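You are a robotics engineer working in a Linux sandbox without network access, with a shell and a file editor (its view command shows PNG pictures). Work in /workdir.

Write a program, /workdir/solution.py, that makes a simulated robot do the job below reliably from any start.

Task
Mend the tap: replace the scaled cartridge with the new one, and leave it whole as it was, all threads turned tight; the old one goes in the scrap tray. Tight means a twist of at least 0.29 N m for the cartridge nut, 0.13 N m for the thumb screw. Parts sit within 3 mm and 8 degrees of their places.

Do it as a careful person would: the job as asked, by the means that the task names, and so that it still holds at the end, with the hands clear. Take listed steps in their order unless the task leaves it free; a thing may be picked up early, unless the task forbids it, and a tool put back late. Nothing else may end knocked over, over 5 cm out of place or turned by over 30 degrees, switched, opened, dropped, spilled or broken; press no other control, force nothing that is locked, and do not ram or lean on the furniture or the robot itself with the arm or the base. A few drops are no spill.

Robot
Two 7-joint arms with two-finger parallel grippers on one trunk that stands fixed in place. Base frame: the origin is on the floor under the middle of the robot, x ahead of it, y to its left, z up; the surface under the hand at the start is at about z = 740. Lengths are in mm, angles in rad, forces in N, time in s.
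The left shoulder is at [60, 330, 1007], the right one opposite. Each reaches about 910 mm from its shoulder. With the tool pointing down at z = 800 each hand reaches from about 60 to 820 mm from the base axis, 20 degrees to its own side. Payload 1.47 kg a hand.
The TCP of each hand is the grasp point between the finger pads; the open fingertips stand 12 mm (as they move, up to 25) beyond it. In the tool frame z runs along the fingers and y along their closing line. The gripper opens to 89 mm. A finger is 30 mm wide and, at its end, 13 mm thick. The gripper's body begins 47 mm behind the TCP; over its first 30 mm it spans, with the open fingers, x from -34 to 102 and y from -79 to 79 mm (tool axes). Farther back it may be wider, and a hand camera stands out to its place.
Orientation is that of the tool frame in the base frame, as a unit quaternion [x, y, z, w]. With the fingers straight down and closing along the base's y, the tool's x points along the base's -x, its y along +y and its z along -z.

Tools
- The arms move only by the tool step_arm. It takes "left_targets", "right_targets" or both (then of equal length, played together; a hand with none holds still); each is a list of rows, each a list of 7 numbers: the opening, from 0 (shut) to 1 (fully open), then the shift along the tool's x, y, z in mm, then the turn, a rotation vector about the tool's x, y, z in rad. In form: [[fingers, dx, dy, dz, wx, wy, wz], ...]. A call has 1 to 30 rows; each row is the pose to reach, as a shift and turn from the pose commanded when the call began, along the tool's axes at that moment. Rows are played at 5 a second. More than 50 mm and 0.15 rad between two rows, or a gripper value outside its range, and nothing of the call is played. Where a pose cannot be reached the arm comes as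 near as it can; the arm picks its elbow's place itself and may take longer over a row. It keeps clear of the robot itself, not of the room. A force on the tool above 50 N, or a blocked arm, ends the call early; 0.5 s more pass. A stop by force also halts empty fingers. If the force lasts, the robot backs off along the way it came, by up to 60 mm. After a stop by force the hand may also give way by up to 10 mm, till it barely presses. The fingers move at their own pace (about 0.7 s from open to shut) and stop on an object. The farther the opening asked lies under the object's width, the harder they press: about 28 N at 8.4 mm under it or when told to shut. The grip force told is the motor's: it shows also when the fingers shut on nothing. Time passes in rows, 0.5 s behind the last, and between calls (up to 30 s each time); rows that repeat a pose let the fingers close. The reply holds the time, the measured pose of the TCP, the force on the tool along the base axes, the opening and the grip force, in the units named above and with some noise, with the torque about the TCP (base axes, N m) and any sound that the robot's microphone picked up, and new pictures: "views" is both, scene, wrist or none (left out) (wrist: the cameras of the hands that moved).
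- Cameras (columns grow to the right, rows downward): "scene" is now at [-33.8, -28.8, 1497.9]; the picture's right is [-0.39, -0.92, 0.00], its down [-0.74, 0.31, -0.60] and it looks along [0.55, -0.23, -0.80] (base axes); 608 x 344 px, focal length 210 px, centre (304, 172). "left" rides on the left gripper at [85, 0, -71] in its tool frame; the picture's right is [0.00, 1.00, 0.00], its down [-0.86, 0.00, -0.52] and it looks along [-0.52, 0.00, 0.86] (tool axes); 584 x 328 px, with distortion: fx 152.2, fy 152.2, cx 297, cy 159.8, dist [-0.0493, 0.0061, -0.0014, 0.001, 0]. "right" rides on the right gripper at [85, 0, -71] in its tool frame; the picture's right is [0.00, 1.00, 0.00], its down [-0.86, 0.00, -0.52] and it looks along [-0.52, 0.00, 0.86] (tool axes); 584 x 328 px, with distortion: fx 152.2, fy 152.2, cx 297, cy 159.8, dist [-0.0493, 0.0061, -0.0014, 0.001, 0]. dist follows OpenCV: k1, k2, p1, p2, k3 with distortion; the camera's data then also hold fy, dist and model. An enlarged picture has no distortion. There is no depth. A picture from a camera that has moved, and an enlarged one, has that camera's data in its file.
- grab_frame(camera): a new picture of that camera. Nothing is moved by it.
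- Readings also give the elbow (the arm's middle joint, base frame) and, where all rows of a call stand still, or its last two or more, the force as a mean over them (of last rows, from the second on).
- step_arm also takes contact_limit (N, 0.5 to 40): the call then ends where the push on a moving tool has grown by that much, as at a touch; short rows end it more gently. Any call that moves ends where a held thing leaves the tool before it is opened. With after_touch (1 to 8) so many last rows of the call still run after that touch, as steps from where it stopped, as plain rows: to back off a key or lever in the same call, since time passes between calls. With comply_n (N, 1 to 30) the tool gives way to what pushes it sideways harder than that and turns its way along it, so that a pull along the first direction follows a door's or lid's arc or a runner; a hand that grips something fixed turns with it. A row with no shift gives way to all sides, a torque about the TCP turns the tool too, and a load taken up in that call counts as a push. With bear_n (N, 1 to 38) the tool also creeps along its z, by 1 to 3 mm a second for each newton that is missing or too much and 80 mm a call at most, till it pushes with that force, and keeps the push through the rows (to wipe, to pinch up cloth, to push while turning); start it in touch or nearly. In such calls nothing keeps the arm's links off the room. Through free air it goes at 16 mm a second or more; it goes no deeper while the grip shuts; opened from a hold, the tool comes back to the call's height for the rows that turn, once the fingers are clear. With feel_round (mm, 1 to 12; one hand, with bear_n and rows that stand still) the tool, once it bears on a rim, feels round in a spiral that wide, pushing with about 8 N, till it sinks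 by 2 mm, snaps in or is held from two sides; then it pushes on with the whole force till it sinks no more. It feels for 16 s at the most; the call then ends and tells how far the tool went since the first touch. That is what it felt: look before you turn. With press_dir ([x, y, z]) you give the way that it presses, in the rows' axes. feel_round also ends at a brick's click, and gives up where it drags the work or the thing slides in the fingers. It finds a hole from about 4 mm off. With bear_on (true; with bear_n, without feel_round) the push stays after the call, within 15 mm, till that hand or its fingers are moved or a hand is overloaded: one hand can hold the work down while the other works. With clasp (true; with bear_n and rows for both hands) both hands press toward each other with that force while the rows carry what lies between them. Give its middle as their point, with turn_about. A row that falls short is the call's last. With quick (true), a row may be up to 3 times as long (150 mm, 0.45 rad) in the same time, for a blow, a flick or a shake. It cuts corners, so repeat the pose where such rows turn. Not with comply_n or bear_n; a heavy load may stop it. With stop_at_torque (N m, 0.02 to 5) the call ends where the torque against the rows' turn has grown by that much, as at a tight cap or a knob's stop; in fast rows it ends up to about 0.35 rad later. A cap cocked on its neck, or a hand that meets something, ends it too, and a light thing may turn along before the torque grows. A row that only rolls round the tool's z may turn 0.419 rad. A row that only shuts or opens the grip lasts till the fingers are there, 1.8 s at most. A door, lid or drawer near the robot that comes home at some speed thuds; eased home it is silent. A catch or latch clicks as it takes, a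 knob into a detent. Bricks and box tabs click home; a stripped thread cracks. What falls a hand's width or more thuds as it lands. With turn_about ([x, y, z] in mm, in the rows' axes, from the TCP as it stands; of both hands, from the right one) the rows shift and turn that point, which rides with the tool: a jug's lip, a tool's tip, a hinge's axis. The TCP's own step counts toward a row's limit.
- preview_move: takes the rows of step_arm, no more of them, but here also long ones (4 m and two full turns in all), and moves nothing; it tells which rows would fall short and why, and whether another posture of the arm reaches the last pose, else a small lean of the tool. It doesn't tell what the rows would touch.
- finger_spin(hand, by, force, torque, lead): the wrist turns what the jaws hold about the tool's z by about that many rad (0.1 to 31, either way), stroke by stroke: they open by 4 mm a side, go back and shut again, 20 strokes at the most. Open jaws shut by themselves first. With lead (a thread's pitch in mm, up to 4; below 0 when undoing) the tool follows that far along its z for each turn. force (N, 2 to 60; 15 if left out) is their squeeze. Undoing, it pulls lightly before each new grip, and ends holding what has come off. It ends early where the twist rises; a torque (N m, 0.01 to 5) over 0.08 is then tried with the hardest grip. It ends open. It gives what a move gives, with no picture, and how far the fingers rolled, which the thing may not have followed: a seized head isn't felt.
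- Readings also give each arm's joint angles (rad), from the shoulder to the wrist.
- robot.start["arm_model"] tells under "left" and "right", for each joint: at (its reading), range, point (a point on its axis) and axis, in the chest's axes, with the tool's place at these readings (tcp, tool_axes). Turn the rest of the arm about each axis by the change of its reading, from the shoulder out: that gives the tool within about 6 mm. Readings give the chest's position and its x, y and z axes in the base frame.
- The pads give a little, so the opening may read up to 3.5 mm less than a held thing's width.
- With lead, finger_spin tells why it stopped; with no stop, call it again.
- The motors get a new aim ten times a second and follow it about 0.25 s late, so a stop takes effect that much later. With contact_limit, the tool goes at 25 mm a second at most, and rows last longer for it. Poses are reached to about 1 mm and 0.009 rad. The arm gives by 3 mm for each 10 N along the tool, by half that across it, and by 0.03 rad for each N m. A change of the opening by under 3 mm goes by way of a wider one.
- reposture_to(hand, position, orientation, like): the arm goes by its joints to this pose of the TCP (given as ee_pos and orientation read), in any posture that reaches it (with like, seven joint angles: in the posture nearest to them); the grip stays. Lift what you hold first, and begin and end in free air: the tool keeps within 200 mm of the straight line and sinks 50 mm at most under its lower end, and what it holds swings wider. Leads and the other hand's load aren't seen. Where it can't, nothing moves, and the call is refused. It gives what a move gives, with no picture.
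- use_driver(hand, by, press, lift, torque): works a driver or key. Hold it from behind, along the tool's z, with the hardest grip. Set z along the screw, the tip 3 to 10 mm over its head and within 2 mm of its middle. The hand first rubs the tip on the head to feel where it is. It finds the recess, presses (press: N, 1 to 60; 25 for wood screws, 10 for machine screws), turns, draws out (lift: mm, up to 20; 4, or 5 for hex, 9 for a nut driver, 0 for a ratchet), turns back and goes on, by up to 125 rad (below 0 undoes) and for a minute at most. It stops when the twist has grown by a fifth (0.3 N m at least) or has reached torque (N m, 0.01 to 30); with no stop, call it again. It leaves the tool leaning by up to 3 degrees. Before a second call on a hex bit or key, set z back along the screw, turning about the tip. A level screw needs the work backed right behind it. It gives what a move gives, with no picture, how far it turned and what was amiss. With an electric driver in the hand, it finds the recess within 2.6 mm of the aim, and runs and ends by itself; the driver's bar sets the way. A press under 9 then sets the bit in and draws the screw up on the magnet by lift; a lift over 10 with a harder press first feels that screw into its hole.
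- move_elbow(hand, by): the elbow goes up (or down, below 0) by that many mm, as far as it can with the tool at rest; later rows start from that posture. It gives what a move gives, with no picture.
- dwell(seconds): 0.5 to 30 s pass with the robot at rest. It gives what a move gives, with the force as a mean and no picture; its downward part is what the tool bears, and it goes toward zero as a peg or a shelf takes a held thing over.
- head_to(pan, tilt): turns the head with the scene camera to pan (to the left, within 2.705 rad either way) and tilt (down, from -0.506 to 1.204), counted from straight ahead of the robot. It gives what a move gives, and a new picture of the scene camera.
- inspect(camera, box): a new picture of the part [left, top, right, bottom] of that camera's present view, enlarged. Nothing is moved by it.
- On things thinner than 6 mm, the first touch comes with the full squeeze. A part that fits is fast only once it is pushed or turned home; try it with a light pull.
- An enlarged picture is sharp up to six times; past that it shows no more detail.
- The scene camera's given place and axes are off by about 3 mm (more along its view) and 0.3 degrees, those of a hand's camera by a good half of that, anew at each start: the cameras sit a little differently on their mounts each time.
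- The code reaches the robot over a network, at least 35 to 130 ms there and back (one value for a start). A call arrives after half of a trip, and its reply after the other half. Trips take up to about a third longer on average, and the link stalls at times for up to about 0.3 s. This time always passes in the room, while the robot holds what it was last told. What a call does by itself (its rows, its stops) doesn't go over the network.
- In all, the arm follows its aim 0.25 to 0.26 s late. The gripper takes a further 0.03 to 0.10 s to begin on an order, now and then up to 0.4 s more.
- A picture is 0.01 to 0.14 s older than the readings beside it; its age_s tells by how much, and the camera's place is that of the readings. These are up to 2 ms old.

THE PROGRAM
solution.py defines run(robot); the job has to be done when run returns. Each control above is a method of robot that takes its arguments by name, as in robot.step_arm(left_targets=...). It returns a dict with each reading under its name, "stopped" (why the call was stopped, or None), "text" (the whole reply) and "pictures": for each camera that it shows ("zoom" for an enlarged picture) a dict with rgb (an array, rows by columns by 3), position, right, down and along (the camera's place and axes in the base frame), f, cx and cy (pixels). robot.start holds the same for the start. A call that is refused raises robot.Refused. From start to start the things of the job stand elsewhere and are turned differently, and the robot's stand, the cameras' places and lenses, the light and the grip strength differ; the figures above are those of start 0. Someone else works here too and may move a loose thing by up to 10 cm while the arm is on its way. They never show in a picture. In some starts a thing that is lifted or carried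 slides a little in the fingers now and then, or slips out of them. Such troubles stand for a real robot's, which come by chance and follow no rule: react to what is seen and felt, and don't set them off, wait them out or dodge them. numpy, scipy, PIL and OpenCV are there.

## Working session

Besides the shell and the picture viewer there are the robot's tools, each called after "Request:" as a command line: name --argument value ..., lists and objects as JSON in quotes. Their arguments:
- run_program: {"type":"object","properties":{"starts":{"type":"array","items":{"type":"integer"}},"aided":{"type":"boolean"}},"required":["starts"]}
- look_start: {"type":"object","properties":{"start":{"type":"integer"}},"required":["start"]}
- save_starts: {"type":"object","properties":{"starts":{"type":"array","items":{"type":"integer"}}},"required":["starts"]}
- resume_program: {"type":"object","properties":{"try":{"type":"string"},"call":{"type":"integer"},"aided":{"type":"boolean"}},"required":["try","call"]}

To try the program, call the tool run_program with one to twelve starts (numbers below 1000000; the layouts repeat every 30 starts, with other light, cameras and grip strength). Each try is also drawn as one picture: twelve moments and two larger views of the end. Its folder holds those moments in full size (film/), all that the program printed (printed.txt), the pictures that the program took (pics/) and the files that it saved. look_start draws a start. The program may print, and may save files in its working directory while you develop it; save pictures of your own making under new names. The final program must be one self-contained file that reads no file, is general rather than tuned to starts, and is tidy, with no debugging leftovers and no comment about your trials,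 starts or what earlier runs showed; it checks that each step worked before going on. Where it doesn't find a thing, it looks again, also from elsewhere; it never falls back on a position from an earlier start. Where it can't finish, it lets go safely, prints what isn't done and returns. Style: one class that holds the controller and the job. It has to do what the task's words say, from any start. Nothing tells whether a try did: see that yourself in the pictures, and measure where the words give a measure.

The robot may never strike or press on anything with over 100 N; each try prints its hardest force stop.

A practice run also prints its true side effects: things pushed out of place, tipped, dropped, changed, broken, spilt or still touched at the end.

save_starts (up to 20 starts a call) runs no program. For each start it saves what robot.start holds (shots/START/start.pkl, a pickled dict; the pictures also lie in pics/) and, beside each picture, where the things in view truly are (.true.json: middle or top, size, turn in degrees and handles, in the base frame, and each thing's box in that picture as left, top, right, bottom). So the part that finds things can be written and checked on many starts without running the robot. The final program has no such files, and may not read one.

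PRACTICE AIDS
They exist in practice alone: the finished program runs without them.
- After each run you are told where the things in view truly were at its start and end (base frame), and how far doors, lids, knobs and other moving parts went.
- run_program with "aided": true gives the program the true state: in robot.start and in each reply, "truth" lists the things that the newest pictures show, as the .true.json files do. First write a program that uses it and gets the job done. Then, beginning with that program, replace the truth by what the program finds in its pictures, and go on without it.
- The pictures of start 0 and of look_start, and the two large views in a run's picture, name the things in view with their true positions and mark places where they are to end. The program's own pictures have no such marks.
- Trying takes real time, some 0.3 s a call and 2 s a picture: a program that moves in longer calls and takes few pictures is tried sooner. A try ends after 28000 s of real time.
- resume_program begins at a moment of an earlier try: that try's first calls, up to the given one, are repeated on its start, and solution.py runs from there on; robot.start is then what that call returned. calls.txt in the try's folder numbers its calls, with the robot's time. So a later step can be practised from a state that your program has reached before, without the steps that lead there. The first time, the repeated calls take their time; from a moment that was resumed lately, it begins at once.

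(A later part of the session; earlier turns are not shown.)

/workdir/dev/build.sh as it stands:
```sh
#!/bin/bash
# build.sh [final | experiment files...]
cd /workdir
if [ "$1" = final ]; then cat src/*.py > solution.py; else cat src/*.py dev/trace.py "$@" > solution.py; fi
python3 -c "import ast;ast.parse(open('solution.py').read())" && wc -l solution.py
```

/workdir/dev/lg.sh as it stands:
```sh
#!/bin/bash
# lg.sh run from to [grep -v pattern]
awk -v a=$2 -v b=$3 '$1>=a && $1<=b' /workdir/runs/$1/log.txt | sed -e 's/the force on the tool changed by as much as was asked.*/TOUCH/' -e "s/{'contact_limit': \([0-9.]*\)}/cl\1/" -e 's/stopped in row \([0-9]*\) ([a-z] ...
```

```bash
cd /workdir; sed -n 800,1180p src/40_job.py
```

```text
        self.move(self.within_reach((place(tool, -UP * distance), tool[1]), tool[0][2]), stride=20)

    def hand_pose(self, point, yaw, slant=0.0):
        return raised(tool_at_rest(self.held, self.grasp, point, yaw, slant), overhang(self.held, self.grasp, slant))

    def yaw_at(self, point, slant, hover, margin, ignore=(), regrip=False):
        """A yaw with which the hand can rest its part on a point, if need be to grip it anew, or None."""
        middle = self.middle_yaw(point)
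        steep = abs(angle_in(self.grasp) - slant) > 0.4
        wish = middle if steep else self.aims[self.hand][5]
        for yaw in sorted(middle + np.linspace(-2.6, 2.6, 15), key=lambda yaw: abs(yaw - wish)):
            tool = raised(self.hand_pose(point, yaw, slant), hover)
            if (self.reaches(tool) and not (steep and (self.stretch(tool) < 300 or abs(yaw - middle) > 1.9))
                    and self.clearance(tool, PARTS[self.held].width + 14, ignore) > margin
                    and (not regrip or self.could_regrip(resting(self.held, point, tool[1] @ self.grasp[1])))):
                return yaw
        return None

    def could_regrip(self, pose):
        """Whether the hand would get its best grip on the held part if that lay so, or a little turned."""
        origin, axes = raised(next(self.ways_to_grip(self.held, pose))[0], 20)
        tools = [(origin, turn_z(angle) @ axes) for angle in (-0.4, 0, 0.4)]
        opening = PARTS[self.held].width + 16
        return all(self.reaches(tool) and self.clearance(tool, opening, empty=True) > 8 for tool in tools)

    def free_spots(self, name):
        """Points on the bare mat with room for a part and the fingers; first those near the tap, but away from
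        a fallen part."""
        bare, cell = self.mat.astype(np.uint8), apart(self.grid[0, 0], self.grid[0, 1])
        for solid, pose in self.things("leaflet"):
            corners = (place(pose, solid.extremes)[:, :2] - self.grid[0, 0, :2]) / cell
            cv2.fillConvexPoly(bare, cv2.convexHull(corners.astype(np.int32)), 0)
        room = cv2.distanceTransform(np.pad(bare, 1), cv2.DIST_L2, 5)[1:-1:5, 1:-1:5].ravel() * cell
        points, need = self.grid[::5, ::5].reshape(-1, 3), 52
        owner = self.shoulders["right" if name == "old" else "left"]
        offsets = points - self.poses["body"][0]
        cost = (np.linalg.norm(offsets, axis=1) + 3 * np.maximum(70 - room, 0)
                + 2 * np.maximum(-170 - offsets[:, 0], 0) + 4 * np.maximum(offsets[:, 0], 0))
        for other in self.fallen & set(self.poses):
            cost += 8 * np.maximum(220 - np.linalg.norm(points - self.poses[other][0], axis=1), 0)
        return [points[i] for i in np.argsort(cost) if room[i] > need and 250 < apart(points[i], owner) < 690]

    def is_bare(self, points):
        """Whether the mat shows at these points, as far as they are in sight."""
        view = self.look(points.mean(0), 90)
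        points = points[in_sight(view, points, self.things() + self.held_thing())]
        return len(points) < 10 or lookup(colour_map(view, "green"), project(view, points)).mean() > 0.8

    def set_down(self, point, yaw, slant=0.0):
        self.travel(raised(self.hand_pose(point, yaw, slant), 22))
        self.in_hand()
        tool = self.hand_pose(point, yaw, slant)
        self.move(raised(tool, 12), stride=10, contact_limit=4)
        self.move(raised(tool, -30), stride=3, contact_limit=2.5)
        name = self.held
        self.let_go()
        axes = self.poses[name][1] @ turn_y(0.1 * (name == "lever"))
        self.poses[name] = resting(name, point, axes)

    def park(self):
        """Put the held part down: the screw in its socket, the old cartridge in the tray, else on the mat."""
        slant = self.slant_for(self.held, self.grasp)
        if self.held == "screw" and slant == 0 and self.hand == "left":
            self.put_in_socket()
        elif self.held == "old" and self.hand == "right":
            self.put_in_tray(slant)
        else:
            self.put_on_mat(slant)

    def put_on_mat(self, slant):
        tried = []
        for point in self.free_spots(self.held):
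            if any(apart(point, other) < 35 for other in tried):
                continue
            tried.append(point)
            yaw = self.yaw_at(point, slant, 14, 10, regrip=slant >= PI / 2 and self.held != "old")
            if yaw is not None:
                self.travel(raised(self.hand_pose(point, yaw, slant), 50))
                if self.is_bare(point + level_shifts(40, 5)):
                    return self.set_down(point, yaw, slant)
        raise RuntimeError(f"there is no free place for the {PARTS[self.held].label}")

    def find_tray(self):
        self.last_seen["tray"] = self.poses.get("tray", self.poses["body"])[0]
        pose = next(self.search("tray"), None)
        if pose is None:
            raise RuntimeError("the scrap tray was not found")
        self.poses["tray"] = pose

    def put_in_tray(self, slant):
        def aim():
            middle, shoulder = place(self.poses["tray"], UP * 4), self.shoulders[self.hand]
            return middle + level(bearing(shoulder - middle)) * np.clip(apart(shoulder, middle) - 680, 0, 22)

        for _ in range(3):
            yaws = (self.yaw_at(aim(), slant, 10, 4, ignore) for ignore in ((), ("tray",)))
            yaw = next((yaw for yaw in yaws if yaw is not None), None)
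            if yaw is None:
                raise RuntimeError("the scrap tray is out of reach")
            self.travel(raised(self.hand_pose(aim(), yaw, slant), 55))
            view = self.look(aim(), 110)
            pose = spot([view], SHAPES["tray"], [self.poses["tray"]], level_shifts(24, 3), (10, 10, 0, 0, 0, 0.2),
                        self.held_thing())[0]
            if colour_share(view, SHAPES["tray"], pose, self.held_thing()) > 0.8:
                self.poses["tray"] = pose
                return self.set_down(aim(), yaw, slant)
            self.find_tray()
        raise RuntimeError("the scrap tray does not show where it was seen")

    def lower_into(self, tool, entry, force):
        """Lower the held part along a vertical to a pose of the tool. Gives how far short of it the tool stopped."""
        if not self.move(raised(tool, entry + 2.5), stride=5, contact_limit=force):
            self.move(raised(tool, -4), stride=3, contact_limit=force)
        return self.tool()[0][2] - tool[0][2]

    def fit_socket(self, view, guess):
        return spot([view], SHAPES["socket"], [guess], level_shifts(14, 1), (3, 3, 0.2, 0, 0, 0),
                    self.things("socket", "screw"))

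    def find_socket(self):
        """Find the kit board, and the screw's socket at one of its ends."""
        for board in self.search("board"):
            self.poses["board"] = board
            guesses = [(place(spun(board, angle), SOCKET_ON_BOARD), np.eye(3)) for angle in (0, PI)]
            pose, score = best_of(self.fit_socket(self.look(guess[0], 40), guess) for guess in guesses)
            if score > SURE:
                self.poses["socket"] = pose
                return
        raise RuntimeError("the socket for the thumb screw was not found")

    def socket_in_place(self):
        """Measure the socket from close by. Where the held screw hides it, only the touch can tell."""
        socket = self.poses["socket"]
        view = self.look(socket[0] + UP * 12, 30)
        pose, score = self.fit_socket(view, socket)
        if score > CONVINCING:
            self.poses["socket"] = pose
        shown = in_sight(view, place(socket, SHAPES["socket"].points), self.held_thing()).mean()
        return score > CONVINCING or shown < 0.6

    def put_in_socket(self):
        """Stand the screw in its socket, and let go only when it has sunk in."""
        for attempt in range(12):
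            yaw = self.yaw_at(self.poses["socket"][0] + UP * SCREW_IN_SOCKET, 0.0, 7, 2, ("socket",))
            if yaw is None:
                raise RuntimeError("there is no room for the hand at the socket")
            self.travel(raised(self.hand_pose(self.poses["socket"][0], yaw), 32))
            if not self.socket_in_place():
                self.find_socket()
                continue
            self.in_hand()
            aside = level(2.4 * attempt) * 0.45 * np.sqrt(attempt)
            point = self.poses["socket"][0] + UP * SCREW_IN_SOCKET
            if self.lower_into(self.hand_pose(point + aside, yaw), 13, 3) < 7.5:
                self.let_go()
                self.poses["screw"] = point, np.eye(3)
                return
            self.shift(up=18, stride=10)
        raise RuntimeError("the thumb screw did not go into its socket")

    def take(self, name, pose):
        if self.on_tap(pose[0]) and PARTS[name].pitch and lean(pose) < 0.1:
            self.unscrew(name, pose[0][2] - self.seat(name)[0][2])
        else:
            self.pick_up(name, pose)
        self.lift()

    # ------------------------------------------------------------ threads

    def take_thread(self, name, height, way):
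        """Shut the fingers on a threaded part with the wrist wound back; gives the stroke that it has that way."""
        data = PARTS[name]
        centre = place(self.seat(name), UP * (max(height, 0) + data.tips + tip_depth(data.width)))
        if apart(self.tool()[0], centre) > 4 or self.tool()[0][2] > centre[2] + 8:
            above = at(centre, self.seat(name)[0][2] + SHAPES[name].points[:, 2].max() + height + 32)
            self.travel((above, turn_z(self.middle_yaw(centre) - way * 2.4) @ FINGERS_DOWN), data.width + 12)
            if self.move((centre, pose_of(self.aims[self.hand])[1]), stride=5, contact_limit=5):
                raise RuntimeError(f"something is in the way at the {data.label}")
        else:
            self.grip(data.width + 10)
        start = self.aims[self.hand]
        wound = np.r_[centre, 0, 0, start[5] - way * ROLL_LIMIT - self.reading("joint angles")[6]]
        self.play([np.r_[wound[:5], start[5]]] + between(np.r_[wound[:5], start[5]], wound, 40))
        self.grip(0)
        if abs(self.reading("width") - data.width + 1) > 4:
            raise RuntimeError(f"the fingers did not close on the {data.label}")
        return way * ROLL_LIMIT - self.reading("joint angles")[6]

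    def unscrew(self, name, height):
        """Turn a part out, stroke by stroke. Once it is loose, a light pull takes it off where its thread ends."""
        data = PARTS[name]
        for _ in range(12):
            stroke = self.take_thread(name, height, 1)
            grasp = chain(inverse(self.tool()), raised(self.seat(name), height))
            rise, low = data.pitch * stroke / (2 * PI), self.aims[self.hand][2]
            if height > 0.5:
                self.shift(up=2.5)
            self.shift(up=low + rise + 2.5 - self.aims[self.hand][2], roll=stroke, hold=2)
            if self.reading("mean force")[2] > -2.5:
                self.shift(up=3, hold=2)
                if self.reading("mean force")[2] > -2.5:
                    return self.hold(name, grasp)
            rise = min(rise, max(data.loose - height, 0))
            self.shift(up=low + rise - self.aims[self.hand][2])
            height += rise
        raise RuntimeError(f"the {data.label} does not come off")

    def pull_tight(self, name, height):
        """Turn on in small steps and measure the twist; tells whether it has got well over what counts as tight."""
        tight, twists = PARTS[name].tight, []
        self.take_thread(name, height, -1)
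        for _ in range(20):
            self.shift(roll=-0.05)
            twists.append(self.reading("moment")[2])
            if sum(twist > 1.5 * tight + 0.04 for twist in twists) >= 3:
                return True
        return sorted(twists)[-3] > tight + 0.09 or np.mean(twists[-12:]) > tight + 0.025

    def screw_home(self, name):
        data = PARTS[name]
        height = data.loose
        for count in range(11):
            stroke = self.take_thread(name, height, -1)
            yaw = self.aims[self.hand][5]
            stopped = self.shift(roll=stroke, bear_n=4, stop_at_torque=0.12 + 0.45 * data.tight)
            height = max(height + data.pitch * (self.aims[self.hand][5] - yaw) / (2 * PI), 0)
            self.shift(up=self.tool()[0][2] - self.aims[self.hand][2])
            if (stopped or count > 5) and self.pull_tight(name, height):
                self.grip(data.width + 14)
                return self.draw_back(25)
        raise RuntimeError(f"the {data.label} does not come tight")

    # ------------------------------------------------------------ the steps

    def prepare(self):
        """Make sure of the tray, the socket and the new cartridge before the tap is opened."""
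        if "tray" not in self.poses:
            self.find_tray()
        if "socket" not in self.poses:
            self.find_socket()
        self.set_aside("new")

    def is_parked(self, name, pose):
        x, y, z = local(self.poses["tray"], middle_of(name, pose))
        in_tray = abs(x) < TRAY[1][0] - 5 and abs(y) < TRAY[1][1] - 5 and z < 42
        from_socket = apart(pose[0], self.poses["socket"][0])
        if name == "old":
            return in_tray and name not in self.fallen
        if name == "screw":
            return from_socket < 6 and lean(pose) < 0.3
        return lean(pose) < 0.2 and not in_tray and from_socket > 36 and apart(pose[0], self.poses["body"][0]) > 90

    def set_aside(self, name):
        """Bring a part to its place off the tap, and see it there."""
        for _ in range(7):
            pose = self.locate(name)
            if self.is_parked(name, pose):
                return
            self.take(name, pose)
            self.park()
        raise RuntimeError(f"the {PARTS[name].label} does not stay where it is put")

    def scrap_old(self):
        self.find_tray()
        self.set_aside("old")

    def fetch(self, name):
        """Take a part upright into the left hand, standing it up or passing it over first."""
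        for _ in range(7):
            pose = self.locate(name)
            self.take(name, pose)
            on_axis = lean(pose) < 0.45 and angle_in(self.grasp) < 0.25 and np.hypot(*self.grasp[0][:2]) < 8
            if on_axis and self.hand == "left":
                return
            self.park()
        raise RuntimeError(f"the {PARTS[name].label} could not be stood up")

    def insert(self, name):
        """Lower the held part onto the tap until it has entered, feeling round where it lands on a rim."""
        data, seat = PARTS[name], self.seat(name)
        yaw = self.middle_yaw(seat[0]) + (2.4 if data.pitch else -2.2)

        def home():
            return chain(seat, inverse(self.grasp)) if data.angles else self.hand_pose(seat[0], yaw)

        for attempt in range(4):
            self.travel(self.clear_over(home(), data.entry + 10))
            self.in_hand()
            tool = chain(spun(seat, (0, 0, 0.05, -0.05)[attempt]), inverse(self.grasp)) if data.angles else home()
            short = self.lower_into(tool, data.entry, 5)
            if short > data.loose + 2.8:
                self.shift(hold=2, bear_n=8, feel_round=2 + attempt)
                short = self.tool()[0][2] - tool[0][2]
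            if -3.3 < short < data.loose + 2.8:
                return
            self.lift()
        raise RuntimeError(f"the {data.label} does not go on")

    def sits(self, name):
        """Look whether a part sits home on the tap, straight and turned right; in doubt, from a second side too.
        The lever's arm may sag until the screw holds it."""
        data, seat, views = PARTS[name], self.seat(name), []
        dips, tilt, play = ((0, 0.07), 0.04, 4.0) if name == "lever" else ((0,), 0.02, 2.2)
        while len(views) < 2:
            views.append(self.look_at(name, seat, bearing(-seat[1][:, 0]) if data.angles else None, shun=views))
            pose, score = spot(views, SHAPES[name], [(seat[0], seat[1] @ turn_y(dip)) for dip in dips],
                               np.arange(-2, data.entry + 4, 0.7)[:, None] * UP, (0.4, 0.4, 3, tilt, tilt, 0.1),
                               self.things(name), count=5)
            self.poses[name] = pose
            turned = abs(turn_of(pose[1] @ seat[1].T)[2]) if data.angles else 0
            if score > CONVINCING and abs(pose[0][2] - seat[0][2]) < play and lean(pose) < 0.12 and turned < 0.11:
                return True
        return False

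    def put_on(self, name):
        data = PARTS[name]
        self.watch_tap()
        self.fetch(name)
        self.insert(name)
        if name == "dome":
            self.shift(hold=6, bear_n=24)
        self.let_go()
        if data.pitch:
            self.screw_home(name)
        if not self.sits(name):
            raise RuntimeError(f"the {data.label} does not sit right")

    def fasten_lever(self):
        """Screw the lever down. If it has been pushed askew, or dragged along by the screw, it is fitted anew."""
        if not self.sits("lever"):
            self.set_aside("screw")
            self.put_on("lever")
        self.put_on("screw")
        self.watch_tap()
        if not self.sits("lever"):
            raise RuntimeError("the lever is askew under the screw")

    def lay_aside(self):
        """Rest the held part on the mat just as it is held."""
        for point in self.free_spots(self.held)[:1]:
            self.set_down(point, self.middle_yaw(point), angle_in(self.grasp))

    def touch_down(self):
        self.shift(up=self.table - self.tool()[0][2], stride=5, contact_limit=3)

    def make_safe(self):
        """After a failed step: put down what is held, open the fingers and draw back."""
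        for actions in ((self.lift, self.park), (self.lift, self.lay_aside), (self.touch_down,), (self.let_go,)):
            with suppress(RuntimeError, self.robot.Refused):
                for action in actions if self.held else ():
                    action()
        with suppress(RuntimeError, self.robot.Refused):
            self.grip(max(self.reading("width") + 14, 30))
            self.draw_back(40)

    def work(self):
        steps = [("survey the table", self.survey, ()), ("check the new cartridge", self.prepare, ())]
        steps += [(f"take off the {PARTS[name].label}", self.set_aside, (name,))
                  for name in ("screw", "lever", "dome", "nut")]
        steps += [("put the old cartridge in the scrap tray", self.scrap_old, ())]
        steps += [(f"fit the {PARTS[name].label}", self.put_on, (name,)) for name in ("new", "nut", "dome", "lever")]
        steps += [("fasten the lever with the thumb screw", self.fasten_lever, ())]
        for index, (title, step, arguments) in enumerate(steps):
            for _ in range(12):
                try:
                    step(*arguments)
                    break
                except (RuntimeError, self.robot.Refused) as trouble:
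                    print(f"Trying to {title}: {trouble}.")
                    self.make_safe()
            else:
                print("Not done: " + "; ".join(title for title, _, _ in steps[index:]) + ".")
                break
        else:
            print("The tap is mended.")
        self.stand_by()


def run(robot):
    TapMender(robot).work()
```

```bash
cd /workdir; awk 'length>120' src/*.py; dev/build.sh final; python3 -m pyflakes solution.py 2>&1 | head; cp solution.py final_candidate_1.py; W=170 dev/lg.sh 035_start119 225 300 ' \. ' | head -70
```

```text
1867 solution.py
python3.13: No module named pyflakes
 225 DROP new from [459.5 378.2 818.7] to [461.0, 379.0, 787.0] t0 tap [447. 100.1 741. ]
 225 ! park RuntimeError('the new cartridge slipped out of the fingers')
 225 ! make_room RuntimeError('the new cartridge slipped out of the fingers')
 225 ! pick_up RuntimeError('the new cartridge slipped out of the fingers')
 225 ! set_aside RuntimeError('the new cartridge slipped out of the fingers')
 225 > make_safe l
 228 > set_aside l screw
 228 > locate l screw
 228 > examine l screw ([492.1 349.3 767.3] ln1.62 x-0.15 z2.94)
 230 spot screw [v32] 1 [([492.1 350.1 767.3] ln1.62 x-0.14 z2.94) 0.36] ERR[-0.1 0.6 1.7] t92/90 dyaw 2 0.3s
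 230 spot screw [v32] 67 [([492. 349.1 765.8] ln1.56 x2.98 z2.90) 0.37] ERR[-0.1 0.1 0.9] t89/90 dyaw -178 0.9s
 234 any screw [v33 v32] [([492.4 349.5 767.3] ln1.63 x1.20 z2.94) 0.43] ERR[0.2 -0. 1.6] t93/90 dyaw 79 4.9s
 234 < examine [([492.4 349.5 767.3] ln1.63 x1.20 z2.94) 0.43] ERR[0.2 -0. 1.6] t93/90 dyaw 79
 234 < locate ([492.4 349.5 767.3] ln1.63 x1.20 z2.94) ERR[0.2 -0. 1.6] t93/90 dyaw 79
 234 > pick_up l screw ([492.4 349.5 767.3] ln1.63 x1.20 z2.94)
 234 > make_room l screw ([492.4 349.5 767.3] ln1.63 x1.20 z2.94)
 234 > nudge l screw ([492.4 349.5 767.3] ln1.63 x1.20 z2.94)
 234 ! pick_up RuntimeError('the fingers had no room at the thumb screw')
 234 ! set_aside RuntimeError('the fingers had no room at the thumb screw')
 234 > make_safe l
 250 > set_aside l screw
 250 > locate l screw
 250 > examine l screw ([492.4 349.5 767.3] ln1.63 x1.20 z2.94)
 252 spot screw [v34] 1 [([492.2 350.4 767.4] ln1.63 x1.24 z2.99) 0.64] ERR[-0.1 0.3 1.6] t93/90 dyaw 81 0.3s
 252 spot screw [v34] 67 [([492.3 349.7 766.9] ln1.62 x-0.16 z2.95) 0.62] ERR[-0. 0. 1.3] t92/90 dyaw 1 0.6s
 256 any screw [v35 v34] [([492.3 349.6 766.3] ln1.59 x-0.15 z2.94) 0.49] ERR[0.1 0.1 1.1] t90/90 dyaw 2 3.7s
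 256 < examine [([492.3 349.6 766.3] ln1.59 x-0.15 z2.94) 0.49] ERR[0.1 0.1 1.1] t90/90 dyaw 2
 256 < locate ([492.3 349.6 766.3] ln1.59 x-0.15 z2.94) ERR[0.1 0.1 1.1] t90/90 dyaw 2
 256 > pick_up l screw ([492.3 349.6 766.3] ln1.59 x-0.15 z2.94)
 256 > make_room l screw ([492.3 349.6 766.3] ln1.59 x-0.15 z2.94)
 256 > nudge l screw ([492.3 349.6 766.3] ln1.59 x-0.15 z2.94)
 256 ! pick_up RuntimeError('the fingers had no room at the thumb screw')
 256 ! set_aside RuntimeError('the fingers had no room at the thumb screw')
 256 > make_safe l
 268 > set_aside l screw
 268 > locate l screw
 268 > examine l screw ([492.3 349.6 766.3] ln1.59 x-0.15 z2.94)
 270 spot screw [v36] 1 [([492.5 349.7 766.2] ln1.58 x-0.12 z2.94) 0.40] ERR[0.3 0.2 1.1] t90/90 dyaw 4 0.2s
 270 spot screw [v36] 67 [([458.3 362.3 766.8] ln1.62 x2.78 z-0.35) 0.31] ERR[-10. 6. 1.2] t92/90 dyaw 170 0.6s
 274 any screw [v37 v36] [([492.4 350. 766.5] ln1.58 x0.12 z2.95) 0.51] ERR[0.1 0.4 1.5] t90/90 dyaw 17 3.5s
 274 < examine [([492.4 350. 766.5] ln1.58 x0.12 z2.95) 0.51] ERR[0.1 0.4 1.5] t90/90 dyaw 17
 274 < locate ([492.4 350. 766.5] ln1.58 x0.12 z2.95) ERR[0.1 0.4 1.5] t90/90 dyaw 17
 274 > pick_up l screw ([492.4 350. 766.5] ln1.58 x0.12 z2.95)
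 274 > make_room l screw ([492.4 350. 766.5] ln1.58 x0.12 z2.95)
 274 > nudge l screw ([492.4 350. 766.5] ln1.58 x0.12 z2.95)
 274 ! pick_up RuntimeError('the fingers had no room at the thumb screw')
 274 ! set_aside RuntimeError('the fingers had no room at the thumb screw')
 274 > make_safe l
 286 > set_aside l screw
 286 > locate l screw
 286 > examine l screw ([492.4 350. 766.5] ln1.58 x0.12 z2.95)
 288 spot screw [v38] 1 [([492.6 350. 766.6] ln1.58 x0.00 z2.95) 0.63] ERR[0.3 0.4 1.5] t90/90 dyaw 11 0.2s
 288 spot screw [v38] 67 [([492.3 350. 766.9] ln1.62 x-0.15 z2.96) 0.64] ERR[-0. 0.3 1.3] t93/90 dyaw 2 0.5s
 291 any screw [v39 v38] [([492. 349.8 766.4] ln1.61 x1.28 z2.95) 0.58] ERR[-0.3 0.2 1. ] t91/90 dyaw 84 2.9s
 291 < examine [([492. 349.8 766.4] ln1.61 x1.28 z2.95) 0.58] ERR[-0.3 0.2 1. ] t91/90 dyaw 84
 291 < locate ([492. 349.8 766.4] ln1.61 x1.28 z2.95) ERR[-0.3 0.2 1. ] t91/90 dyaw 84
 291 > pick_up l screw ([492. 349.8 766.4] ln1.61 x1.28 z2.95)
 291 > make_room l screw ([492. 349.8 766.4] ln1.61 x1.28 z2.95)
 291 > nudge l screw ([492. 349.8 766.4] ln1.61 x1.28 z2.95)
 291 ! pick_up RuntimeError('the fingers had no room at the thumb screw')
 291 ! set_aside RuntimeError('the fingers had no room at the thumb screw')
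 291 > make_safe l
```

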